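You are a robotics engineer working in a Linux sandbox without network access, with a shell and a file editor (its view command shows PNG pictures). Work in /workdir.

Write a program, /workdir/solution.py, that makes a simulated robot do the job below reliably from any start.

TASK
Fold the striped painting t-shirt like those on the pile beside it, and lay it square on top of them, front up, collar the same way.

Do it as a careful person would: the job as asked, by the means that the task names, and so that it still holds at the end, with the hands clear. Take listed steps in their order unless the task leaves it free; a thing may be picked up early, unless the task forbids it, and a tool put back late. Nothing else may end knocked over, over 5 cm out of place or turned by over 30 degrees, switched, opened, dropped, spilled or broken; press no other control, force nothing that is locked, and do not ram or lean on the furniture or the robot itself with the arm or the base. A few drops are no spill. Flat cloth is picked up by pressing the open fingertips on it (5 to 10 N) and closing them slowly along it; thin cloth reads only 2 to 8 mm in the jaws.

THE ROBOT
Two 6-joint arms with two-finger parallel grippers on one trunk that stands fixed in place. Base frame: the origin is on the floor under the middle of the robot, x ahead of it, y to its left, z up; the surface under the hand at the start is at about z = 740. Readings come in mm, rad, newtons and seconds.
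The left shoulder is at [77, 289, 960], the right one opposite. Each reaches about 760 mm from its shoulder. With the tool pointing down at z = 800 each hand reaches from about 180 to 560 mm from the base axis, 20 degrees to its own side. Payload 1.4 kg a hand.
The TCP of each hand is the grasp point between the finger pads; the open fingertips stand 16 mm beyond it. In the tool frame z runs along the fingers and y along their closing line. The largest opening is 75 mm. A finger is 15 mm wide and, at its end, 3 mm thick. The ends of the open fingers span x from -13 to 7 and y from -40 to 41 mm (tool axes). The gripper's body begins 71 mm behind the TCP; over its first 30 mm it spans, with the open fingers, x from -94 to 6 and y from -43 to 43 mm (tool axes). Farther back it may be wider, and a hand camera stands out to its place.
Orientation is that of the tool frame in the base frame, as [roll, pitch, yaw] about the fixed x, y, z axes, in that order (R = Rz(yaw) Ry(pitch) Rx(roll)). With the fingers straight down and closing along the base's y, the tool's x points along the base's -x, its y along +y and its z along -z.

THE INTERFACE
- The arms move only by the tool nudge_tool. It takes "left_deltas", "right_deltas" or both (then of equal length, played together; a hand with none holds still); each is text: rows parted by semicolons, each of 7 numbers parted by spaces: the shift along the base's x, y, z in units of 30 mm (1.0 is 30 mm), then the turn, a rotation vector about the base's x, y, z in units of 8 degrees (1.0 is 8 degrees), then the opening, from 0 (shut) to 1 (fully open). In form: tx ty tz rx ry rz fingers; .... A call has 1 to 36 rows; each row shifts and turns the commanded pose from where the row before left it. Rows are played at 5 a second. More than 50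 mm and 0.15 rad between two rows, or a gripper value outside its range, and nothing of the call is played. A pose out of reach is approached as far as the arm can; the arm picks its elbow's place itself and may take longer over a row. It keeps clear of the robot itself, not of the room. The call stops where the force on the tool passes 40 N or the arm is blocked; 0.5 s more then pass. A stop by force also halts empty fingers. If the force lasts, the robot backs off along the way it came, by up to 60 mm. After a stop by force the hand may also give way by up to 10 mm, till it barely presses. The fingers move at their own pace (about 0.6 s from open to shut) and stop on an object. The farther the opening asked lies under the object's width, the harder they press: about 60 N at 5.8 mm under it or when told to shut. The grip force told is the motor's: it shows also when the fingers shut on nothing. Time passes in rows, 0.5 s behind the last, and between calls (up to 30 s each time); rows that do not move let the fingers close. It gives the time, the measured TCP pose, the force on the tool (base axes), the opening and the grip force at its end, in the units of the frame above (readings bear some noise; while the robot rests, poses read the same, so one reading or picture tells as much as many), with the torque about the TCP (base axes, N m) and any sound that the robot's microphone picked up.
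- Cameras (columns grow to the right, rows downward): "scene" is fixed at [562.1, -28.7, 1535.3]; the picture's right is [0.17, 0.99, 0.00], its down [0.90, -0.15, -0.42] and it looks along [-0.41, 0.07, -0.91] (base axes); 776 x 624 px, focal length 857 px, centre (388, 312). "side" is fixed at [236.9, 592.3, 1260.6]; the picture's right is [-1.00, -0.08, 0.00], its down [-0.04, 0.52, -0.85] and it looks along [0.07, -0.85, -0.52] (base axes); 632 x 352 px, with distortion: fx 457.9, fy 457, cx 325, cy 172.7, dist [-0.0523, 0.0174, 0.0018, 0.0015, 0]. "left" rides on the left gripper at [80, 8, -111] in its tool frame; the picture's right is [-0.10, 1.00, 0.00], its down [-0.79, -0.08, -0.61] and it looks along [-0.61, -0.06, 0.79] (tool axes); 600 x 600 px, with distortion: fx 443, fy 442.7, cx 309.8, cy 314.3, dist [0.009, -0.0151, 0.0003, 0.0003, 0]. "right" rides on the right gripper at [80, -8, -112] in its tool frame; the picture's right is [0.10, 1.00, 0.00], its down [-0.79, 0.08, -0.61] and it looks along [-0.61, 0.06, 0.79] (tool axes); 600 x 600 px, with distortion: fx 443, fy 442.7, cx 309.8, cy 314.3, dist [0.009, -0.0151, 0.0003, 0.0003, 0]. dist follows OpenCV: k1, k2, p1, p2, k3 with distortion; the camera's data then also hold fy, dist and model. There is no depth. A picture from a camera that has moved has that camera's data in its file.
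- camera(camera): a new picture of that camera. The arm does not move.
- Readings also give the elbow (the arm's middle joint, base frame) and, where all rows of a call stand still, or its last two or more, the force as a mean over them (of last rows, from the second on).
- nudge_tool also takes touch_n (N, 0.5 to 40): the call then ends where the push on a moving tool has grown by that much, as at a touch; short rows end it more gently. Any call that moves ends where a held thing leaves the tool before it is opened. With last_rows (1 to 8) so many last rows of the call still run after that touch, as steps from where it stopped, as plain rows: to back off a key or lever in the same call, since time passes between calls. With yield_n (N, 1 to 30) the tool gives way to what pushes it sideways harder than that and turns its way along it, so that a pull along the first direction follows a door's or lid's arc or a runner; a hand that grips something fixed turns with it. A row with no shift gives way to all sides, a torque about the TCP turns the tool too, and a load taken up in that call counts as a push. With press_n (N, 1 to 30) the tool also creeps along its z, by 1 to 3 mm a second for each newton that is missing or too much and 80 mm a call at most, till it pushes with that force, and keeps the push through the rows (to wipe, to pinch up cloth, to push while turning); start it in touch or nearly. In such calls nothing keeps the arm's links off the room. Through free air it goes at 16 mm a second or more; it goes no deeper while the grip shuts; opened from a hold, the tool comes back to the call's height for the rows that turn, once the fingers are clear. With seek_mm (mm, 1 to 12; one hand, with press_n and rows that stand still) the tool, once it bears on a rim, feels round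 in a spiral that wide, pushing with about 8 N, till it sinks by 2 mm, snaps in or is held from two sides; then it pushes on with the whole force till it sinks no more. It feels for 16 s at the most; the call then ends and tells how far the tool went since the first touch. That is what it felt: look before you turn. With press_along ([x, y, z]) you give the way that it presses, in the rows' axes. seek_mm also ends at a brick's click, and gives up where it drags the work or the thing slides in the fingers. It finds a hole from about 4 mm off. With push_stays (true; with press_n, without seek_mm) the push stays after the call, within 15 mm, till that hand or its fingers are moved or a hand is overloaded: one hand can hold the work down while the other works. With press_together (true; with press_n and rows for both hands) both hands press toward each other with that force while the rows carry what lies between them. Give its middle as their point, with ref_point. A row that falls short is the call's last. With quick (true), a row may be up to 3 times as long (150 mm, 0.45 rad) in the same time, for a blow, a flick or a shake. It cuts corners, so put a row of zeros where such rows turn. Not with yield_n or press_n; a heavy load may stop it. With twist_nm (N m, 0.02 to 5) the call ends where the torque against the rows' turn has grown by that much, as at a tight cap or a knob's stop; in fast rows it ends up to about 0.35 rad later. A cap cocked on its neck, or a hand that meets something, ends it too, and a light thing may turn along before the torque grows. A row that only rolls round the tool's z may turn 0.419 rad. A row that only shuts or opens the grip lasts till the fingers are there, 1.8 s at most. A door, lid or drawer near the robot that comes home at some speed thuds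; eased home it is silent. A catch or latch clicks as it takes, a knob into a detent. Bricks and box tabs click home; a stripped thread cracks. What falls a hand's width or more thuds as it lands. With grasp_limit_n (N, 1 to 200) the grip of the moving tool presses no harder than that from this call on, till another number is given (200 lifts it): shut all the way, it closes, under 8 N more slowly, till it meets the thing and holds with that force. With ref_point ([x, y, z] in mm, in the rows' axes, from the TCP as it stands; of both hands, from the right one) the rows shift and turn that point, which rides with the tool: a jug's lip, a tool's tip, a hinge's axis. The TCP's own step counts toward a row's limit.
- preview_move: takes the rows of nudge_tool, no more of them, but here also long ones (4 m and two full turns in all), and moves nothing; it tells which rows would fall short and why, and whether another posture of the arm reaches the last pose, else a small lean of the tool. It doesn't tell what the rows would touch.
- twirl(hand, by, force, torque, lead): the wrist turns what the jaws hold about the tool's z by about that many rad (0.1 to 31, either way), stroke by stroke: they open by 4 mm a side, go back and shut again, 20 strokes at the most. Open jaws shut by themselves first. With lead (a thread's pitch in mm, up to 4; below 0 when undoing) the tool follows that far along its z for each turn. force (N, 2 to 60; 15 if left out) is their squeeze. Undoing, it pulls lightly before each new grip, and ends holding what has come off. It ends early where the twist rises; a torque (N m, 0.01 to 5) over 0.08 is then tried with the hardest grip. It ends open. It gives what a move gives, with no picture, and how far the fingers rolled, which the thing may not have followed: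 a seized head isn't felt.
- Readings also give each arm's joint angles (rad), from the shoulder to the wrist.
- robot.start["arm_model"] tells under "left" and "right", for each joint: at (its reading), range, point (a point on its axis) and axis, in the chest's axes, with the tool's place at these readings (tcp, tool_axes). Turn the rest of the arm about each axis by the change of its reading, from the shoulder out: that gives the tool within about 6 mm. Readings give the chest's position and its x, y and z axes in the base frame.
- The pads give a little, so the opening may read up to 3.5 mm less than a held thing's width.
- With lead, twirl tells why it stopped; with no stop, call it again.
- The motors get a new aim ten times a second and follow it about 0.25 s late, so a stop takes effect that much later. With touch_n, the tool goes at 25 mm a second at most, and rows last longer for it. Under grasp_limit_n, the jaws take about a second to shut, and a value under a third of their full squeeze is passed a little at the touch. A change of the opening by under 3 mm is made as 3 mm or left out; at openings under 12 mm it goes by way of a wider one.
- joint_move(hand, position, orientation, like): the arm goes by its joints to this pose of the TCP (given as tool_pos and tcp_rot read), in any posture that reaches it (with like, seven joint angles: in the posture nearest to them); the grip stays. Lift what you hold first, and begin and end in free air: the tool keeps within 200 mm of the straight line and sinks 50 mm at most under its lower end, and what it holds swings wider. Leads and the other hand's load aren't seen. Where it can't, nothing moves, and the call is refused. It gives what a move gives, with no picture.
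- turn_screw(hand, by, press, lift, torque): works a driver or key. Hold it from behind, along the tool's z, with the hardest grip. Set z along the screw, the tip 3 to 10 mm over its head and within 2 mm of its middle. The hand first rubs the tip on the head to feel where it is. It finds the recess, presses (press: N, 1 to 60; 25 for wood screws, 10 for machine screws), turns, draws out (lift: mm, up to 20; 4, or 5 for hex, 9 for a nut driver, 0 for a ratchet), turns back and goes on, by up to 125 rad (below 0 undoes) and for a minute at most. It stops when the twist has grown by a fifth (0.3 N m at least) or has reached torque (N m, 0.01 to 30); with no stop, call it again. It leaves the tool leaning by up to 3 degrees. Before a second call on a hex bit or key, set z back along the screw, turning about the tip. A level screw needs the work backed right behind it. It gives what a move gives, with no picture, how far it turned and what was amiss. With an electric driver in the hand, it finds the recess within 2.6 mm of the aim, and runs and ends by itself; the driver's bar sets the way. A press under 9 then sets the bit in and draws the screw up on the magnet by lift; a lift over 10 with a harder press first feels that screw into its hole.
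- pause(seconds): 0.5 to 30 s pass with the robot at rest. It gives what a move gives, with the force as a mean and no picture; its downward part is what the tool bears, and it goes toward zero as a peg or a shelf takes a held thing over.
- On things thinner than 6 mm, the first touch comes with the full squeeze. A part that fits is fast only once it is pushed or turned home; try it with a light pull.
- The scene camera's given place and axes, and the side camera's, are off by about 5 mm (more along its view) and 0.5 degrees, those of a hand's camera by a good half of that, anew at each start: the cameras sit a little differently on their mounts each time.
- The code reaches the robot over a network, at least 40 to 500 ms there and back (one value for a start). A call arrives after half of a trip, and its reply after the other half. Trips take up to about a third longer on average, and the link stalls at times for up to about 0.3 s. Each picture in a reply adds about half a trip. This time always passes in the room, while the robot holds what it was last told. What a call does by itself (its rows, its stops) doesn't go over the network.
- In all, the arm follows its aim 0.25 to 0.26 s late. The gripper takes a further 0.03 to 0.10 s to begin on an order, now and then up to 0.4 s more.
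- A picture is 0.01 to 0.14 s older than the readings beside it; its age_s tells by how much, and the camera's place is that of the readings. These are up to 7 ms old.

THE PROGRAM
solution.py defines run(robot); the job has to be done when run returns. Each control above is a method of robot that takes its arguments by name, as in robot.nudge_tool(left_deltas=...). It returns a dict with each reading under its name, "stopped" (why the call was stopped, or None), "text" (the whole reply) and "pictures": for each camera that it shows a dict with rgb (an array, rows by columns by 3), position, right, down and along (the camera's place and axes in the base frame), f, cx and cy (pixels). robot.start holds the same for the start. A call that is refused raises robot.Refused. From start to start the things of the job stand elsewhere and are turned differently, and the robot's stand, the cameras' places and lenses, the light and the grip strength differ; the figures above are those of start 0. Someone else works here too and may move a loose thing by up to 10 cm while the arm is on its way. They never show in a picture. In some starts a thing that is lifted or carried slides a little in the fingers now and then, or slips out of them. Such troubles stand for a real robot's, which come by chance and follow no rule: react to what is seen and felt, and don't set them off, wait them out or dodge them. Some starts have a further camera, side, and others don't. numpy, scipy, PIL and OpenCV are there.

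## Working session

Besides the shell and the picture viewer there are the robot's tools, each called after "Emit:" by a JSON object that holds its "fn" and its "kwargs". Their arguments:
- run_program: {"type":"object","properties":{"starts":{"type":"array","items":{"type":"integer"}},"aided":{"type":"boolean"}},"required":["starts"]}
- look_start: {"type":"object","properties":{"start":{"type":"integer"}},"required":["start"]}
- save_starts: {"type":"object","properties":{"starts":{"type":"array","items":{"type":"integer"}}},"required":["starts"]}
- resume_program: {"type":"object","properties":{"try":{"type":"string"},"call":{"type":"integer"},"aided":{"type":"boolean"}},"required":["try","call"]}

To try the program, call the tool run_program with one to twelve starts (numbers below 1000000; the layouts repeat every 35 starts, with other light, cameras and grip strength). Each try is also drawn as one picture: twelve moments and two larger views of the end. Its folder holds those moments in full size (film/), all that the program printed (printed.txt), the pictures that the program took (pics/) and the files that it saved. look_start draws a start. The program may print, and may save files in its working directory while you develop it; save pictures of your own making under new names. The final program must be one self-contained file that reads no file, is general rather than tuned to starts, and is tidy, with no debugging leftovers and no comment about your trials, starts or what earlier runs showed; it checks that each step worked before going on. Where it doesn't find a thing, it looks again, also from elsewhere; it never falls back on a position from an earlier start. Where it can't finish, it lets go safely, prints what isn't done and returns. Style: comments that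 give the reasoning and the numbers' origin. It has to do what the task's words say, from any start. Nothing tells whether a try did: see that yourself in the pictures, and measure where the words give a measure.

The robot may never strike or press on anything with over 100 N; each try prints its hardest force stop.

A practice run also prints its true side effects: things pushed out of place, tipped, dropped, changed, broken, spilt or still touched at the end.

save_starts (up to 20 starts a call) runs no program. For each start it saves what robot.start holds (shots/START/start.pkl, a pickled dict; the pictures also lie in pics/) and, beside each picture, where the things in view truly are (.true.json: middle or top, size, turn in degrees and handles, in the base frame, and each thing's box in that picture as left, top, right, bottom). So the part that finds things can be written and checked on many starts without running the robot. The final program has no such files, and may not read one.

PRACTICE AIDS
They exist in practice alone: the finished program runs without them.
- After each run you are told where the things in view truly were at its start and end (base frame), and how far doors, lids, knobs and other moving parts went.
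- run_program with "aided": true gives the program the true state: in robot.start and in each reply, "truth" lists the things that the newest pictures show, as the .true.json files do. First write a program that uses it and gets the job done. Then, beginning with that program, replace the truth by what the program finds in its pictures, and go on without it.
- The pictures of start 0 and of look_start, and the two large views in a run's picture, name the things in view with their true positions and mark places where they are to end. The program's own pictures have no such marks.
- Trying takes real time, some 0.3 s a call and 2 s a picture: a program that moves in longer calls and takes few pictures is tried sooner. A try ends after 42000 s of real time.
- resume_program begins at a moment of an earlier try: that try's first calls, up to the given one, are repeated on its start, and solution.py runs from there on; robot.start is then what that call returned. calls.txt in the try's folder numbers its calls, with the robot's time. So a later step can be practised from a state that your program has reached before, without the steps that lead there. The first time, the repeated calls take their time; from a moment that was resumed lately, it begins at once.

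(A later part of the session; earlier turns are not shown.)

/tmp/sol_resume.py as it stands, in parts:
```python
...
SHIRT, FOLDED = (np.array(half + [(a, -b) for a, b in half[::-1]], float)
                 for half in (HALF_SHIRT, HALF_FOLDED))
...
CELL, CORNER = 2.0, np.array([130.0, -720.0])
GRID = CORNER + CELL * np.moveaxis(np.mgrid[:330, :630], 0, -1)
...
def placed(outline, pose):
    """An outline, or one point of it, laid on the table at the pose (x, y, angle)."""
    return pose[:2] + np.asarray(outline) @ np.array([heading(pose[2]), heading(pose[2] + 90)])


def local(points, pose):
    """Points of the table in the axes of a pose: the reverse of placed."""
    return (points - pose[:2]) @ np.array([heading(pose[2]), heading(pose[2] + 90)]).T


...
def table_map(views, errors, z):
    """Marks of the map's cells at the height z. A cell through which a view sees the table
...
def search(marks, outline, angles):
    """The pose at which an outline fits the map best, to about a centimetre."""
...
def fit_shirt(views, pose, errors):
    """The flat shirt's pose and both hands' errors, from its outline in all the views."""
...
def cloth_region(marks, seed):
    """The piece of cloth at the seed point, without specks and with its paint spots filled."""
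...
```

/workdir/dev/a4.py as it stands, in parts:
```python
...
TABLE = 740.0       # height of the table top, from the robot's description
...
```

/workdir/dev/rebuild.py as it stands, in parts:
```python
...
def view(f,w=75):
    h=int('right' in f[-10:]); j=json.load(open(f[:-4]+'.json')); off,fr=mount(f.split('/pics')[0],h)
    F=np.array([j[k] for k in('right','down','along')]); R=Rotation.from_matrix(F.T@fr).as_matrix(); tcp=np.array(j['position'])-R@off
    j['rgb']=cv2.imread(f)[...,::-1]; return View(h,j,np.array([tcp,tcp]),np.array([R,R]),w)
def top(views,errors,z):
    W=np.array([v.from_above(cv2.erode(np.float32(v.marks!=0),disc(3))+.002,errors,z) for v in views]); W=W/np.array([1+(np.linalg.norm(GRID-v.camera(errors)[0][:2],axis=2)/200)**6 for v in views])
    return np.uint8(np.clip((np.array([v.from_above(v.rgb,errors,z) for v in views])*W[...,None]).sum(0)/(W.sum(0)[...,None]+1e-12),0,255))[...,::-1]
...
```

Emit:
{"fn": "run_program", "kwargs": {"starts": [339,340,341,342,343,344,345,346,347,348,349,350]}}

```text
start 339: the program ran to its end; ended at 280 s after 187 calls; force stops 0; side effects: none; picture: runs/036_start339/film.png
truly, at the start (base frame, mm): striped t-shirt middle [462.0, 21.0, 742.0], its own corners (two of the hem, then the upper outer ends) [[194.0, 118.0, 742.0], [285.0, -202.0, 742.0], [641.0, -191.0, 743.0], [504.0, 295.0, 743.0]], the middle of its top edge [657.0, 76.0, 742.0], 100% lying open; folded striped t-shirt middle [330.0, -425.0, 771.0], turned -89.0 degrees; folded striped t-shirt middle [340.0, -421.0, 750.0], turned -91.0 degrees
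truly, at the end (base frame, mm): striped t-shirt middle [329.0, -430.0, 794.0], its own corners (two of the hem, then the upper outer ends) [[425.0, -390.0, 789.0], [421.0, -457.0, 789.0], [330.0, -413.0, 797.0], [332.0, -423.0, 788.0]], the middle of its top edge [441.0, -420.0, 783.0], 29% lying open; folded striped t-shirt middle [335.0, -426.0, 771.0], turned -91.0 degrees; folded striped t-shirt middle [346.0, -431.0, 750.0], turned -92.0 degrees

start 340: the program ran to its end; ended at 217 s after 140 calls; force stops 0; side effects: none; picture: runs/036_start340/film.png
truly, at the start (base frame, mm): striped t-shirt middle [444.0, 118.0, 742.0], its own corners (two of the hem, then the upper outer ends) [[249.0, 327.0, 742.0], [184.0, 0.0, 742.0], [507.0, -152.0, 743.0], [606.0, 343.0, 743.0]], the middle of its top edge [643.0, 78.0, 742.0], 100% lying open; folded striped t-shirt middle [330.0, -375.0, 771.0], turned -89.0 degrees; folded striped t-shirt middle [340.0, -371.0, 750.0], turned -91.0 degrees
truly, at the end (base frame, mm): striped t-shirt middle [329.0, -373.0, 795.0], its own corners (two of the hem, then the upper outer ends) [[427.0, -358.0, 799.0], [424.0, -398.0, 789.0], [356.0, -312.0, 807.0], [373.0, -334.0, 795.0]], the middle of its top edge [437.0, -363.0, 799.0], 27% lying open; folded striped t-shirt middle [327.0, -377.0, 771.0], turned -91.0 degrees; folded striped t-shirt middle [340.0, -381.0, 750.0], turned -92.0 degrees

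start 341: the program ran to its end; ended at 233 s after 158 calls; force stops 0; side effects: none; picture: runs/036_start341/film.png
truly, at the start (base frame, mm): striped t-shirt middle [403.0, 81.0, 742.0], its own corners (two of the hem, then the upper outer ends) [[175.0, 252.0, 742.0], [169.0, -82.0, 742.0], [514.0, -173.0, 743.0], [518.0, 330.0, 741.0]], the middle of its top edge [606.0, 77.0, 742.0], 100% lying open; folded striped t-shirt middle [330.0, -375.0, 771.0], turned -89.0 degrees; folded striped t-shirt middle [340.0, -371.0, 750.0], turned -91.0 degrees
truly, at the end (base frame, mm): striped t-shirt middle [323.0, -375.0, 795.0], its own corners (two of the hem, then the upper outer ends) [[420.0, -353.0, 792.0], [413.0, -384.0, 788.0], [358.0, -336.0, 811.0], [370.0, -333.0, 791.0]], the middle of its top edge [425.0, -377.0, 797.0], 27% lying open; folded striped t-shirt middle [325.0, -383.0, 771.0], turned -89.0 degrees; folded striped t-shirt middle [336.0, -386.0, 750.0], turned -91.0 degrees

start 342: the program ran to its end; ended at 289 s after 159 calls; force stops 0; side effects: none; picture: runs/036_start342/film.png
truly, at the start (base frame, mm): striped t-shirt middle [462.0, 12.0, 742.0], its own corners (two of the hem, then the upper outer ends) [[230.0, 177.0, 742.0], [231.0, -156.0, 742.0], [578.0, -240.0, 743.0], [576.0, 265.0, 743.0]], the middle of its top edge [665.0, 13.0, 742.0], 100% lying open; folded striped t-shirt middle [330.0, -425.0, 771.0], turned -89.0 degrees; folded striped t-shirt middle [340.0, -421.0, 750.0], turned -91.0 degrees
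truly, at the end (base frame, mm): striped t-shirt middle [361.0, -420.0, 795.0], its own corners (two of the hem, then the upper outer ends) [[451.0, -392.0, 791.0], [451.0, -433.0, 790.0], [391.0, -374.0, 802.0], [407.0, -415.0, 795.0]], the middle of its top edge [465.0, -417.0, 789.0], 27% lying open; folded striped t-shirt middle [360.0, -424.0, 771.0], turned -89.0 degrees; folded striped t-shirt middle [373.0, -427.0, 750.0], turned -91.0 degrees

start 343: the program ran to its end; ended at 236 s after 140 calls; force stops 0; side effects: none; picture: runs/036_start343/film.png
truly, at the start (base frame, mm): striped t-shirt middle [422.0, 12.0, 742.0], its own corners (two of the hem, then the upper outer ends) [[188.0, 175.0, 742.0], [193.0, -158.0, 742.0], [541.0, -238.0, 743.0], [533.0, 266.0, 743.0]], the middle of its top edge [625.0, 16.0, 742.0], 100% lying open; folded striped t-shirt middle [380.0, -475.0, 771.0], turned -89.0 degrees; folded striped t-shirt middle [390.0, -470.0, 750.0], turned -91.0 degrees
truly, at the end (base frame, mm): striped t-shirt middle [374.0, -468.0, 793.0], its own corners (two of the hem, then the upper outer ends) [[458.0, -422.0, 792.0], [454.0, -471.0, 789.0], [422.0, -420.0, 796.0], [421.0, -462.0, 786.0]], the middle of its top edge [490.0, -474.0, 781.0], 30% lying open; folded striped t-shirt middle [374.0, -470.0, 771.0], turned -88.0 degrees; folded striped t-shirt middle [387.0, -472.0, 750.0], turned -91.0 degrees

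start 344: the program ran to its end; ended at 257 s after 168 calls; force stops 0; side effects: none; picture: runs/036_start344/film.png
truly, at the start (base frame, mm): striped t-shirt middle [460.0, 49.0, 742.0], its own corners (two of the hem, then the upper outer ends) [[194.0, 152.0, 742.0], [277.0, -170.0, 742.0], [634.0, -167.0, 743.0], [508.0, 322.0, 743.0]], the middle of its top edge [656.0, 99.0, 742.0], 100% lying open; folded striped t-shirt middle [330.0, -425.0, 771.0], turned -89.0 degrees; folded striped t-shirt middle [340.0, -421.0, 750.0], turned -91.0 degrees
truly, at the end (base frame, mm): striped t-shirt middle [338.0, -421.0, 794.0], its own corners (two of the hem, then the upper outer ends) [[442.0, -405.0, 792.0], [441.0, -442.0, 789.0], [369.0, -393.0, 804.0], [350.0, -394.0, 802.0]], the middle of its top edge [438.0, -417.0, 800.0], 28% lying open; folded striped t-shirt middle [337.0, -424.0, 771.0], turned -90.0 degrees; folded striped t-shirt middle [354.0, -422.0, 750.0], turned -89.0 degrees

start 345: the program ran to its end; ended at 232 s after 141 calls; force stops 0; side effects: none; picture: runs/036_start345/film.png
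truly, at the start (base frame, mm): striped t-shirt middle [436.0, -28.0, 742.0], its own corners (two of the hem, then the upper outer ends) [[199.0, 130.0, 742.0], [211.0, -203.0, 742.0], [560.0, -276.0, 743.0], [542.0, 229.0, 743.0]], the middle of its top edge [639.0, -20.0, 742.0], 100% lying open; folded striped t-shirt middle [380.0, -475.0, 771.0], turned -89.0 degrees; folded striped t-shirt middle [390.0, -471.0, 750.0], turned -91.0 degrees
truly, at the end (base frame, mm): striped t-shirt middle [370.0, -474.0, 795.0], its own corners (two of the hem, then the upper outer ends) [[457.0, -432.0, 798.0], [452.0, -479.0, 789.0], [440.0, -457.0, 790.0], [418.0, -395.0, 791.0]], the middle of its top edge [473.0, -470.0, 783.0], 28% lying open; folded striped t-shirt middle [384.0, -474.0, 771.0], turned -88.0 degrees; folded striped t-shirt middle [398.0, -477.0, 750.0], turned -91.0 degrees

start 346: the program ran to its end; ended at 272 s after 181 calls; force stops 0; side effects: none; picture: runs/036_start346/film.png
truly, at the start (base frame, mm): striped t-shirt middle [416.0, 103.0, 742.0], its own corners (two of the hem, then the upper outer ends) [[184.0, 269.0, 742.0], [185.0, -64.0, 742.0], [532.0, -149.0, 743.0], [530.0, 356.0, 743.0]], the middle of its top edge [619.0, 104.0, 742.0], 100% lying open; folded striped t-shirt middle [330.0, -375.0, 771.0], turned -89.0 degrees; folded striped t-shirt middle [340.0, -371.0, 750.0], turned -91.0 degrees
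truly, at the end (base frame, mm): striped t-shirt middle [327.0, -375.0, 795.0], its own corners (two of the hem, then the upper outer ends) [[423.0, -355.0, 792.0], [416.0, -393.0, 792.0], [366.0, -349.0, 802.0], [366.0, -324.0, 795.0]], the middle of its top edge [431.0, -369.0, 799.0], 28% lying open; folded striped t-shirt middle [326.0, -376.0, 771.0], turned -90.0 degrees; folded striped t-shirt middle [338.0, -381.0, 750.0], turned -91.0 degrees

start 347: the program ran to its end; ended at 221 s after 148 calls; force stops 0; side effects: none; picture: runs/036_start347/film.png
truly, at the start (base frame, mm): striped t-shirt middle [435.0, -88.0, 742.0], its own corners (two of the hem, then the upper outer ends) [[236.0, 116.0, 742.0], [178.0, -212.0, 742.0], [505.0, -356.0, 743.0], [592.0, 141.0, 743.0]], the middle of its top edge [635.0, -123.0, 742.0], 100% lying open; folded striped t-shirt middle [330.0, -525.0, 771.0], turned -89.0 degrees; folded striped t-shirt middle [340.0, -521.0, 750.0], turned -91.0 degrees
truly, at the end (base frame, mm): striped t-shirt middle [332.0, -515.0, 795.0], its own corners (two of the hem, then the upper outer ends) [[429.0, -485.0, 792.0], [435.0, -520.0, 793.0], [316.0, -496.0, 801.0], [356.0, -510.0, 787.0]], the middle of its top edge [437.0, -519.0, 797.0], 26% lying open; folded striped t-shirt middle [337.0, -521.0, 771.0], turned -90.0 degrees; folded striped t-shirt middle [350.0, -524.0, 750.0], turned -91.0 degrees

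start 348: the program ran to its end; ended at 241 s after 161 calls; force stops 0; side effects: none; picture: runs/036_start348/film.png
truly, at the start (base frame, mm): striped t-shirt middle [488.0, 12.0, 742.0], its own corners (two of the hem, then the upper outer ends) [[274.0, 200.0, 742.0], [242.0, -131.0, 742.0], [578.0, -250.0, 743.0], [627.0, 253.0, 743.0]], the middle of its top edge [690.0, -7.0, 742.0], 100% lying open; folded striped t-shirt middle [380.0, -475.0, 771.0], turned -89.0 degrees; folded striped t-shirt middle [390.0, -471.0, 750.0], turned -91.0 degrees
truly, at the end (base frame, mm): striped t-shirt middle [380.0, -469.0, 794.0], its own corners (two of the hem, then the upper outer ends) [[465.0, -439.0, 791.0], [463.0, -482.0, 791.0], [442.0, -453.0, 796.0], [446.0, -435.0, 791.0]], the middle of its top edge [481.0, -475.0, 783.0], 28% lying open; folded striped t-shirt middle [392.0, -471.0, 771.0], turned -92.0 degrees; folded striped t-shirt middle [405.0, -475.0, 750.0], turned -92.0 degrees

start 349: the program ran to its end; ended at 242 s after 158 calls; force stops 0; side effects: none; picture: runs/036_start349/film.png
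truly, at the start (base frame, mm): striped t-shirt middle [451.0, 79.0, 742.0], its own corners (two of the hem, then the upper outer ends) [[191.0, 198.0, 742.0], [256.0, -129.0, 742.0], [613.0, -146.0, 743.0], [514.0, 349.0, 743.0]], the middle of its top edge [650.0, 119.0, 742.0], 100% lying open; folded striped t-shirt middle [330.0, -375.0, 771.0], turned -89.0 degrees; folded striped t-shirt middle [340.0, -371.0, 750.0], turned -91.0 degrees
truly, at the end (base frame, mm): striped t-shirt middle [330.0, -371.0, 794.0], its own corners (two of the hem, then the upper outer ends) [[419.0, -340.0, 790.0], [418.0, -391.0, 790.0], [366.0, -320.0, 804.0], [371.0, -366.0, 786.0]], the middle of its top edge [439.0, -370.0, 789.0], 28% lying open; folded striped t-shirt middle [331.0, -377.0, 771.0], turned -89.0 degrees; folded striped t-shirt middle [345.0, -380.0, 750.0], turned -92.0 degrees

start 350: the program ran to its end; ended at 270 s after 159 calls; force stops 0; side effects: none; picture: runs/036_start350/film.png
truly, at the start (base frame, mm): striped t-shirt middle [445.0, 49.0, 742.0], its own corners (two of the hem, then the upper outer ends) [[195.0, 185.0, 742.0], [236.0, -145.0, 742.0], [590.0, -187.0, 743.0], [528.0, 313.0, 743.0]], the middle of its top edge [646.0, 74.0, 742.0], 100% lying open; folded striped t-shirt middle [330.0, -425.0, 771.0], turned -89.0 degrees; folded striped t-shirt middle [340.0, -421.0, 750.0], turned -91.0 degrees
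truly, at the end (base frame, mm): striped t-shirt middle [335.0, -426.0, 794.0], its own corners (two of the hem, then the upper outer ends) [[429.0, -399.0, 790.0], [429.0, -446.0, 789.0], [369.0, -378.0, 806.0], [383.0, -419.0, 789.0]], the middle of its top edge [441.0, -429.0, 790.0], 28% lying open; folded striped t-shirt middle [338.0, -427.0, 771.0], turned -90.0 degrees; folded striped t-shirt middle [350.0, -430.0, 750.0], turned -91.0 degrees
```

```bash
cd /workdir && cmp solution.py dev/final_v3.py && echo same; python3 dev/endpic2.py runs/036_* && python3 dev/endside.py runs/036_*; for d in runs/036_*; do echo "$d: $(cat $d/printed.txt)"; done; grep -l -i 'leant' runs/036_*/calls.txt; cat dev/endpic2.py dev/endside.py
```

```text
same
runs/036_start339: 
runs/036_start340: 
runs/036_start341: 
runs/036_start342: 
runs/036_start343: 
runs/036_start344: 
runs/036_start345: 
runs/036_start346: 
runs/036_start347: 
runs/036_start348: 
runs/036_start349: 
runs/036_start350: 
"""endpic2.py RUNDIR... : top view of the finished stack from the last two right-hand pictures (tidy builds)"""
import sys,glob,os,json,cv2,numpy as np
ims=[]
for d in sys.argv[1:]:
    F=sorted(glob.glob(d+'/pics/*_right.png'))[-2:]; T=[]
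    j=json.load(open(F[0][:-4]+'.json')); P=np.array(j['position']); mid=P[:2]+[-10,38]
    f=F[0]; K=np.array([[j['f'],0,j['cx']],[0,j['fy'],j['cy']],[0,0,1]]); R=np.array([j[k] for k in('right','down','along')])
    X,Y=np.meshgrid(mid[0]+160-np.arange(384)/1.2,mid[1]+150-np.arange(360)/1.2,indexing='ij')
    c=(np.dstack([X,Y,0*X+802])-P)@R.T; uv=c[...,:2]/c[...,2:]*[K[0,0],K[1,1]]+K[:2,2]
    t=cv2.remap(cv2.imread(f),np.float32(uv[...,0]),np.float32(uv[...,1]),cv2.INTER_CUBIC)
    cv2.putText(t,d[-12:],(4,14),0,0.45,(0,255,255),1); cv2.line(t,(10,374),(70,374),(0,255,255),2); cv2.putText(t,'50 mm',(75,378),0,0.4,(0,255,255),1); ims.append(t)
while len(ims)%4: ims.append(0*ims[0])
cv2.imwrite('/tmp/a.png',np.vstack([np.hstack(ims[i:i+4]) for i in range(0,len(ims),4)]))
import sys,glob,cv2,numpy as np
ims=[]
for d in sys.argv[1:]:
    im=cv2.imread(sorted(glob.glob(d+'/film/11_*.png'))[0]); f=im.astype(float)
    m=((f[...,0]-f[...,2])>25)&(f.sum(2)>120)&(f[...,0]>f[...,1]+15); m=cv2.morphologyEx(np.uint8(m),cv2.MORPH_CLOSE,np.ones((21,21),np.uint8))
    n,l,st,c=cv2.connectedComponentsWithStats(m); k=1+st[1:,4].argmax() if n>1 else 0; x,y=c[k].astype(int)
    p=cv2.copyMakeBorder(im,110,110,110,110,0); t=cv2.resize(p[y:y+220,x:x+220],(440,440),interpolation=cv2.INTER_CUBIC)
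    cv2.putText(t,d[-12:],(4,14),0,0.5,(0,255,255),1); ims.append(t)
while len(ims)%4: ims.append(0*ims[0])
cv2.imwrite('/tmp/b.png',np.vstack([np.hstack(ims[i:i+4]) for i in range(0,len(ims),4)]))
```

View /tmp/a.png

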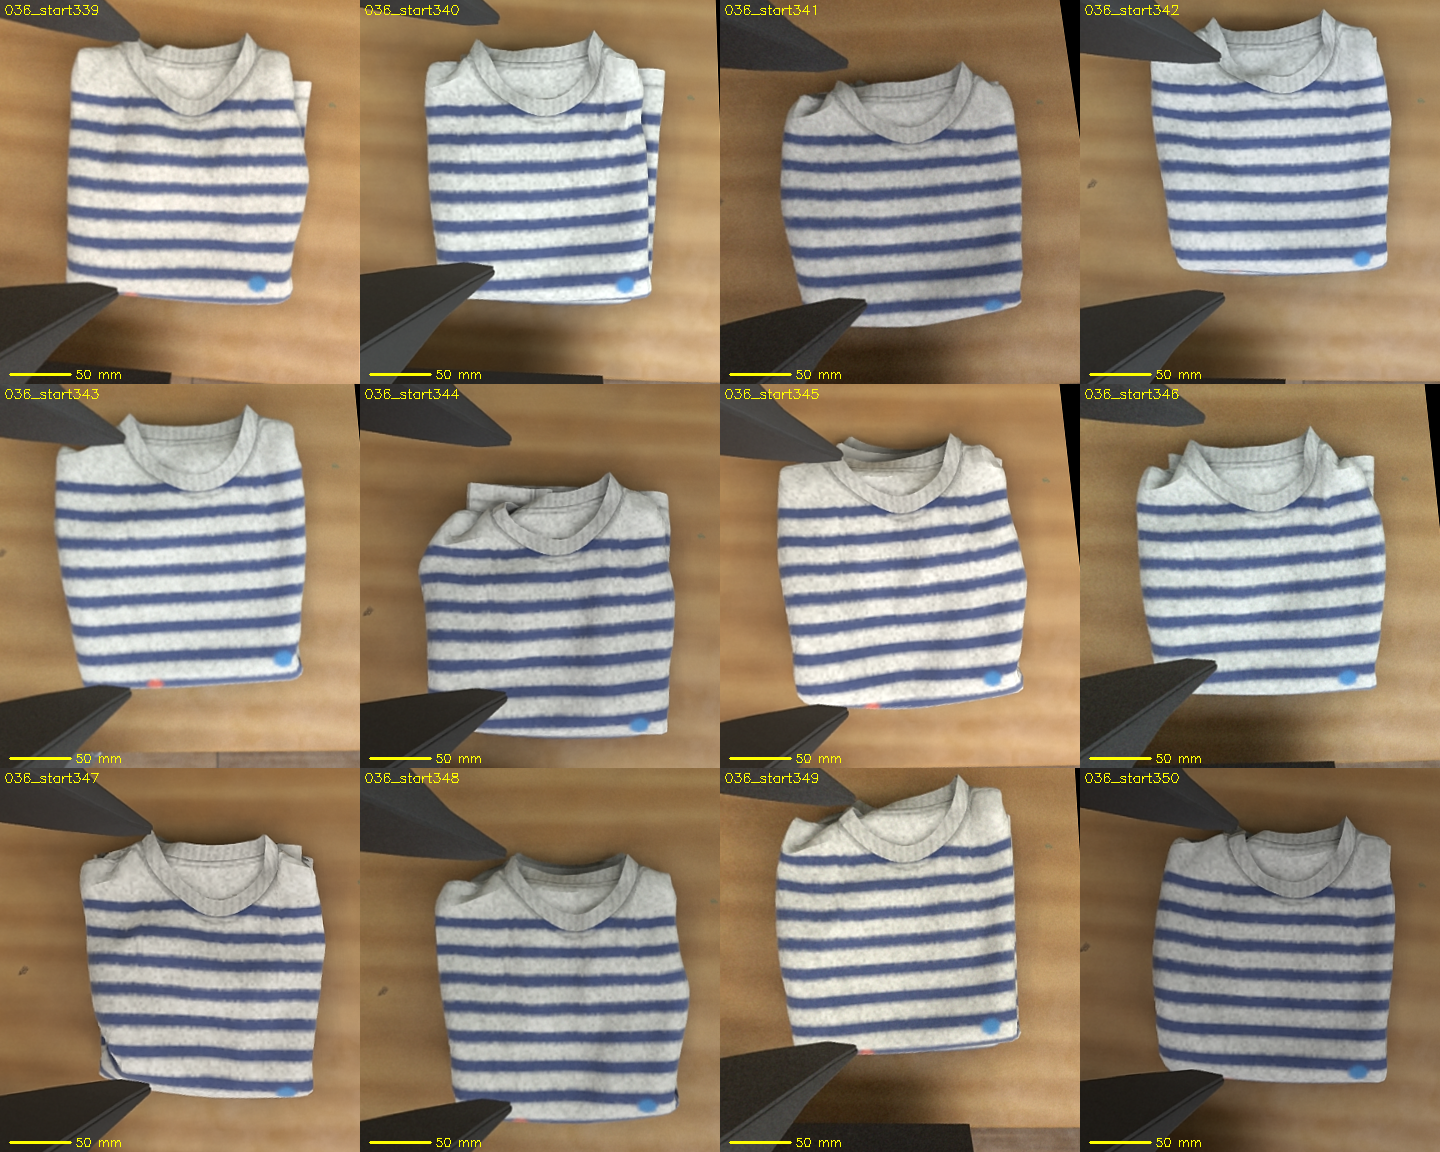

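View /tmp/b.png

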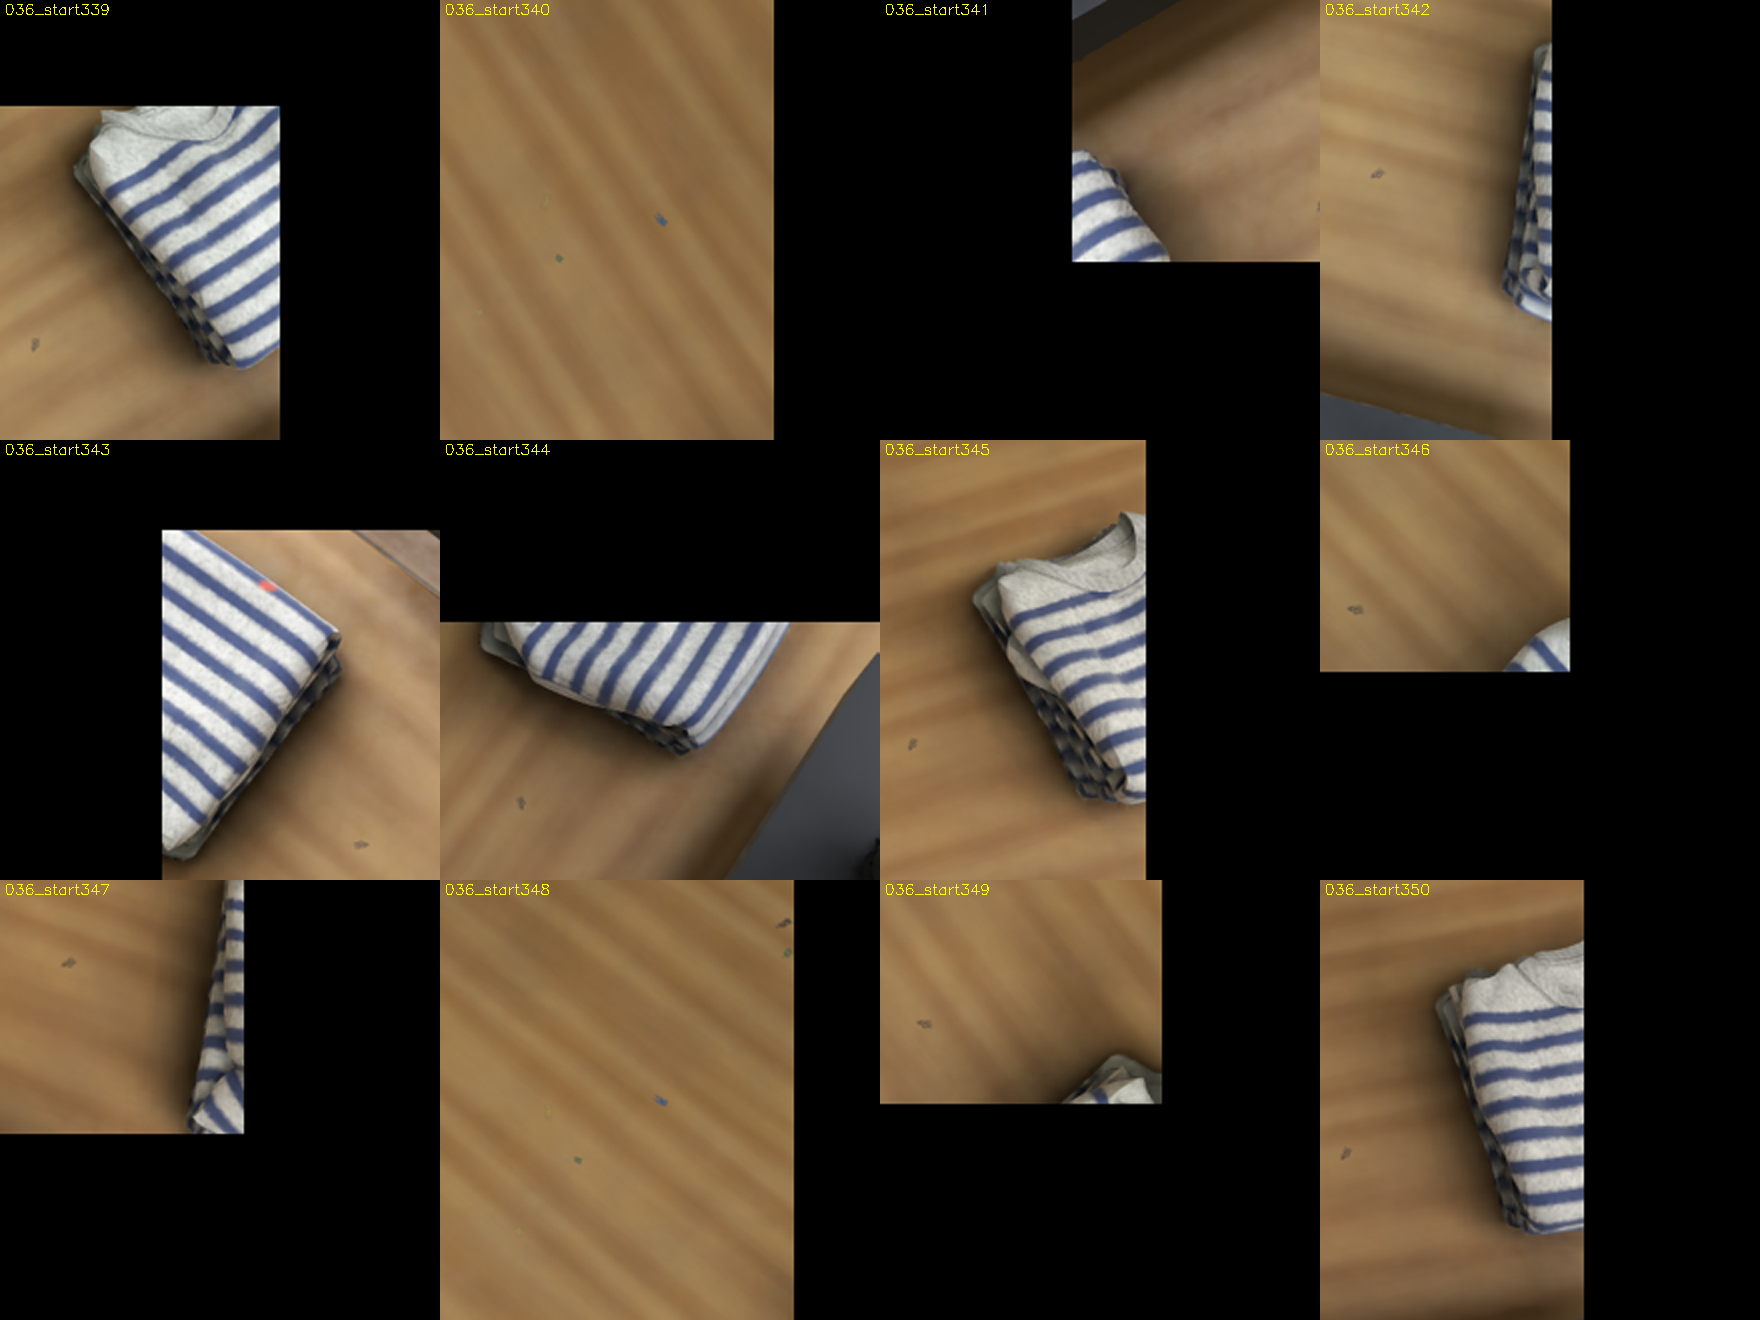

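```bash
cd /workdir && cat dev/rebuild.py; ls runs/036_start344/film runs/036_start344/pics | head -80; python3 -c "
import cv2; print(cv2.imread('runs/036_start344/film.png').shape)"; sed -n 1,12p runs/036_start344/calls.txt | cut -c1-200
```

```text
"""rebuild.py RUNDIRS: surveys of a tidy run from its pictures -> /tmp/a.png, /tmp/b.png"""
import sys,glob,json,cv2,numpy as np,re,pickle,os
src=open('/workdir/dev/final_v2.py').read().replace("        self.marks = (cloth","        self.rgb = rgb\n        self.marks = (cloth")
ns={}; exec(src,ns); globals().update({k:v for k,v in ns.items() if not k.startswith('__')})
np.set_printoptions(suppress=True,precision=1,linewidth=200)
S0=pickle.load(open('/workdir/shots/0/start.pkl','rb'))
def mount(d,h):
    s=pickle.load(open('/workdir/shots/%d/start.pkl'%(int(d.split('start')[-1])%35),'rb')); n=HANDS[h]; p=s['pictures'][n]
    R=Rotation.from_euler('xyz',s[n+'_tcp_rot']).as_matrix()
    return (np.array(p['position'])-s[n+'_tool_pos'])@R, np.array([p[k] for k in('right','down','along')])@R
def view(f,w=75):
    h=int('right' in f[-10:]); j=json.load(open(f[:-4]+'.json')); off,fr=mount(f.split('/pics')[0],h)
    F=np.array([j[k] for k in('right','down','along')]); R=Rotation.from_matrix(F.T@fr).as_matrix(); tcp=np.array(j['position'])-R@off
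    j['rgb']=cv2.imread(f)[...,::-1]; return View(h,j,np.array([tcp,tcp]),np.array([R,R]),w)
def top(views,errors,z):
    W=np.array([v.from_above(cv2.erode(np.float32(v.marks!=0),disc(3))+.002,errors,z) for v in views]); W=W/np.array([1+(np.linalg.norm(GRID-v.camera(errors)[0][:2],axis=2)/200)**6 for v in views])
    return np.uint8(np.clip((np.array([v.from_above(v.rgb,errors,z) for v in views])*W[...,None]).sum(0)/(W.sum(0)[...,None]+1e-12),0,255))[...,::-1]
def draw(im,shape,x0,x1,y0,y1,marks,label,sc=1.5):
    X,Y=np.meshgrid(x1-np.arange(int((x1-x0)*sc))/sc,y1-np.arange(int((y1-y0)*sc))/sc,indexing='ij'); P=(np.dstack([X,Y])@shape.axes-CORNER)/CELL
    t=cv2.remap(im,np.float32(P[...,1]),np.float32(P[...,0]),cv2.INTER_CUBIC)
    for p,c in marks: cv2.circle(t,(int((y1-p[1])*sc),int((x1-p[0])*sc)),3,c,-1)
    cv2.putText(t,label,(3,14),0,.5,(0,255,255),1); return t
A=[];B=[]
for d in sys.argv[1:]:
    F=sorted(f for f in glob.glob(d+'/pics/*.png') if not f.split('/')[-1].startswith('000'))
    groups=[]; # left+right pairs
    for i,f in enumerate(F):
        if f.endswith('left.png'): groups.append((f,F[i+1]))
    z=[json.load(open(g[0][:-4]+'.json'))['position'][2] for g in groups]
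    tips=[view(g[0]).tcp[2] for g in groups]; hov=[i for i,t in enumerate(tips) if t<830]
    cal=[view(f) for g in groups[hov[0]-3:hov[0]] for f in g]; E=np.zeros((2,12))
    pose=search(table_map(cal[:2],E,TABLE+2),SHIRT,range(-180,180,6)); pose,E=fit_shirt(cal,*fit_shirt(cal,pose,E)); pose,E=fit_shirt(cal+[view(f,46) for f in groups[hov[0]]],pose,E)
    out=[]
    for k in (hov[-2],hov[-1]):
        vs=[view(f,w) for g,w in zip(groups[k-2:k],(0,75)) for f in g]; m=table_map(vs,E,TABLE+7); m[GRID[...,1]<-200]=-1
        out.append((Shape(cloth_region(m,np.array([510,170.])),-13),top(vs,E,TABLE+8)))
    (s,im),(t,im2)=out
    o=s.points@[-1,-.25]; cuff=s.points[o>o.max()-3].mean(0); far=s.sides(s.ends.mean())[1]
    A.append(draw(im,s,far-350,far+15,s.ends[0]-15,s.ends[0]+270,[(cuff,(0,0,255))],d[-3:],1.1))
    c=t.corners(0); c0=c.copy(); c[:,1]=c[:,1].mean()+np.array([0,4]); inw=heading(t.angle+np.array([-45,42])+90).T
    e=np.array([t.edge(p,i) for p,i in zip(c@t.axes,inw)]); far2=t.sides(t.ends.mean())[1]
    g=(e+25*inw)@t.axes.T; e=e@t.axes.T
    print(d[-3:],'cuff',cuff-[far,s.ends[0]],'hemw %.0f'%s.widths()[-1],'| cornersY',c0[:,1]-t.ends[0],'moved',np.linalg.norm(e-c,axis=1),'widths',t.widths(),'near',[int(far2-t.sides(t.ends[0]+y)[0]) for y in (25,35,45,60,80,100)])
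    B.append(draw(im2,t,far2-205,far2+15,t.ends[0]-15,t.ends[0]+220,[(p,(0,0,255)) for p in c]+[(p,(0,255,0)) for p in e]+[(p,(255,0,255)) for p in g],d[-3:],2))
for L,f,n in ((A,'/tmp/a.png',6),(B,'/tmp/b.png',4)):
    h=min(i.shape[0] for i in L); w=min(i.shape[1] for i in L); L=[i[:h,:w] for i in L]
    while len(L)%n: L.append(0*L[0])
    cv2.imwrite(f,np.vstack([np.hstack(L[i:i+n]) for i in range(0,len(L),n)]))
runs/036_start344/film:
00_0s.png
01_13s.png
02_38s.png
03_54s.png
04_83s.png
05_95s.png
06_124s.png
07_143s.png
08_175s.png
09_196s.png
10_237s.png
11_257s.png

runs/036_start344/pics:
000_left.json
000_left.png
000_right.json
000_right.png
000_scene.json
000_scene.png
000_side.json
000_side.png
002_left.json
002_left.png
003_right.json
003_right.png
006_left.json
006_left.png
007_right.json
007_right.png
009_left.json
009_left.png
010_right.json
010_right.png
014_right.json
014_right.png
016_right.json
016_right.png
021_left.json
021_left.png
022_right.json
022_right.png
025_left.json
025_left.png
026_right.json
026_right.png
028_left.json
028_left.png
029_right.json
029_right.png
033_right.json
033_right.png
035_right.json
035_right.png
039_left.json
039_left.png
040_right.json
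040_right.png
054_left.json
054_left.png
055_right.json
055_right.png
057_left.json
057_left.png
058_right.json
058_right.png
060_left.json
060_left.png
061_right.json
061_right.png
068_left.json
068_left.png
069_right.json
069_right.png
071_left.json
071_left.png
072_right.json
072_right.png
076_right.json
(1000, 1280, 3)
1 3.1 s nudge_tool
2 3.3 s camera
3 3.5 s camera
4 6.0 s nudge_tool
5 6.2 s camera
6 6.4 s camera
7 9.2 s nudge_tool
8 9.3 s camera
9 9.6 s camera
10 12.9 s nudge_tool
11 15.2 s nudge_tool
12 15.4 s camera
```

View /workdir/runs/036_start344/film.png

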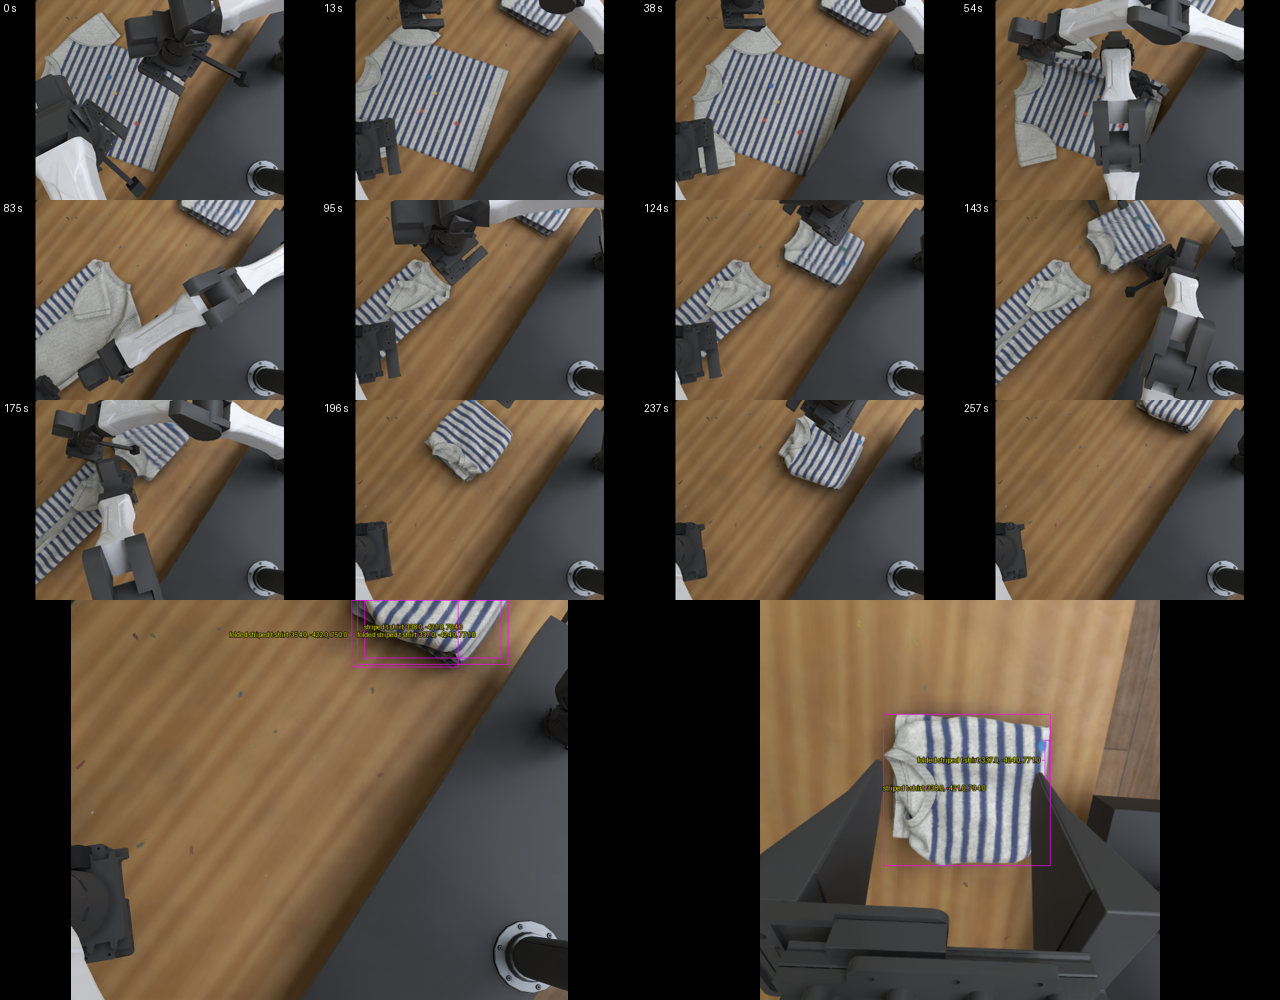

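```bash
cd /workdir && cat > dev/measure.py <<'E'
"""measure.py RUN: outline of the finished shirt against the true upper pile shirt -> /tmp/a.png"""
import sys,re
head=open('/workdir/dev/rebuild.py').read().split('A=[];B=[]')[0].replace('final_v2','final_v3')
exec(head)
END={339:(335,-426,-91),340:(327,-377,-91),341:(325,-383,-89),342:(360,-424,-89),343:(374,-470,-88),344:(337,-424,-90),
     345:(384,-474,-88),346:(326,-376,-90),347:(337,-521,-90),348:(392,-471,-92),349:(331,-377,-89),350:(338,-427,-90)}
if os.path.exists('/tmp/end.json'): END.update({int(k):v for k,v in json.load(open('/tmp/end.json')).items()})
L=[]
for d in sys.argv[1:]:
    sid=int(d.split('start')[-1])
    F=sorted(f for f in glob.glob(d+'/pics/*.png') if not f.split('/')[-1].startswith('000'))
    groups=[(f,F[i+1]) for i,f in enumerate(F) if f.endswith('left.png')]
    tips=[view(g[0]).tcp[2] for g in groups]; hov=[i for i,t in enumerate(tips) if t<830]
    cal=[view(f) for g in groups[hov[0]-3:hov[0]] for f in g]; E=np.zeros((2,12))
    pose=search(table_map(cal[:2],E,TABLE+2),SHIRT,range(-180,180,6)); pose,E=fit_shirt(cal,*fit_shirt(cal,pose,E)); pose,E=fit_shirt(cal+[view(f,46) for f in groups[hov[0]]],pose,E)
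    x,y,a=END[sid]; P=np.array([x,y,a+89.])
    vs=[view(f) for f in F[-2:]]; z=797
    reg=cloth_region(table_map(vs,E,z),P[:2]); pts=local(GRID[reg>0],P)
    lo,hi=pts.min(0),pts.max(0)
    mid=[np.ptp(pts[abs(pts[:,0]-s)<4,1]) for s in (-70,0,60)]
    print(sid,'size %.0f x %.0f'%tuple(hi-lo),'widths',np.round(mid),'| beyond edge: collar %+.0f fold %+.0f left %+.0f right %+.0f'%(hi[0]-114.5,-lo[0]-114.5,hi[1]-94.5,-lo[1]-94.5))
    im=top(vs,E,z); sc=1.4
    X,Y=np.meshgrid(150-np.arange(420)/sc,135-np.arange(378)/sc,indexing='ij'); Q=(placed(np.dstack([X,Y]).reshape(-1,2),P).reshape(420,378,2)-CORNER)/CELL
    t=cv2.remap(np.ascontiguousarray(im),np.float32(Q[...,1]),np.float32(Q[...,0]),cv2.INTER_CUBIC)
    for m,c in((0,(0,255,0)),(15,(0,255,255))):
        cv2.rectangle(t,(int((135-94.5-m)*sc),int((150-114.5-m)*sc)),(int((135+94.5+m)*sc),int((150+114.5+m)*sc)),c,1)
    cv2.putText(t,str(sid),(3,14),0,.55,(0,255,255),1); L.append(t)
while len(L)%4: L.append(0*L[0])
cv2.imwrite('/tmp/a.png',np.vstack([np.hstack(L[i:i+4]) for i in range(0,len(L),4)]))
E
python3 dev/measure.py runs/036_* 2>&1 | tail -20
python3 - <<'E'
import cv2,glob,numpy as np
ims=[]
for d in sorted(glob.glob('/workdir/runs/036_*')):
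    t=cv2.imread(d+'/film.png')[400:600,320:960].copy(); t=np.hstack([t[:,35:285],t[:,355:605]])
    cv2.putText(t,d[-3:],(3,14),0,.55,(0,255,255),1); ims.append(t)
cv2.imwrite('/tmp/c.png',np.vstack([np.hstack(ims[i:i+3]) for i in range(0,12,3)]))
E
```

```text
339 size 230 x 207 widths [190. 202. 198.] | beyond edge: collar +2 fold -1 left +8 right +10
340 size 234 x 204 widths [152. 192. 200.] | beyond edge: collar +12 fold -6 left +13 right +1
341 size 220 x 204 widths [160. 204. 198.] | beyond edge: collar -2 fold -8 left +16 right -2
342 size 220 x 202 widths [182. 194. 166.] | beyond edge: collar +4 fold -12 left +12 right +2
343 size 231 x 208 widths [188. 204. 204.] | beyond edge: collar +9 fold -6 left +19 right +0
344 size 223 x 217 widths [136. 210. 200.] | beyond edge: collar +5 fold -11 left +22 right +6
345 size 229 x 204 widths [190. 202. 184.] | beyond edge: collar -11 fold +12 left +10 right +5
346 size 225 x 207 widths [136. 204. 198.] | beyond edge: collar +8 fold -12 left +11 right +8
347 size 215 x 201 widths [110. 190. 194.] | beyond edge: collar -1 fold -13 left +10 right +2
348 size 224 x 210 widths [185. 205. 198.] | beyond edge: collar -14 fold +9 left +17 right +4
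349 size 234 x 206 widths [196. 200. 196.] | beyond edge: collar +12 fold -8 left +16 right +0
350 size 225 x 200 widths [190. 198. 190.] | beyond edge: collar +2 fold -6 left +9 right +2
```

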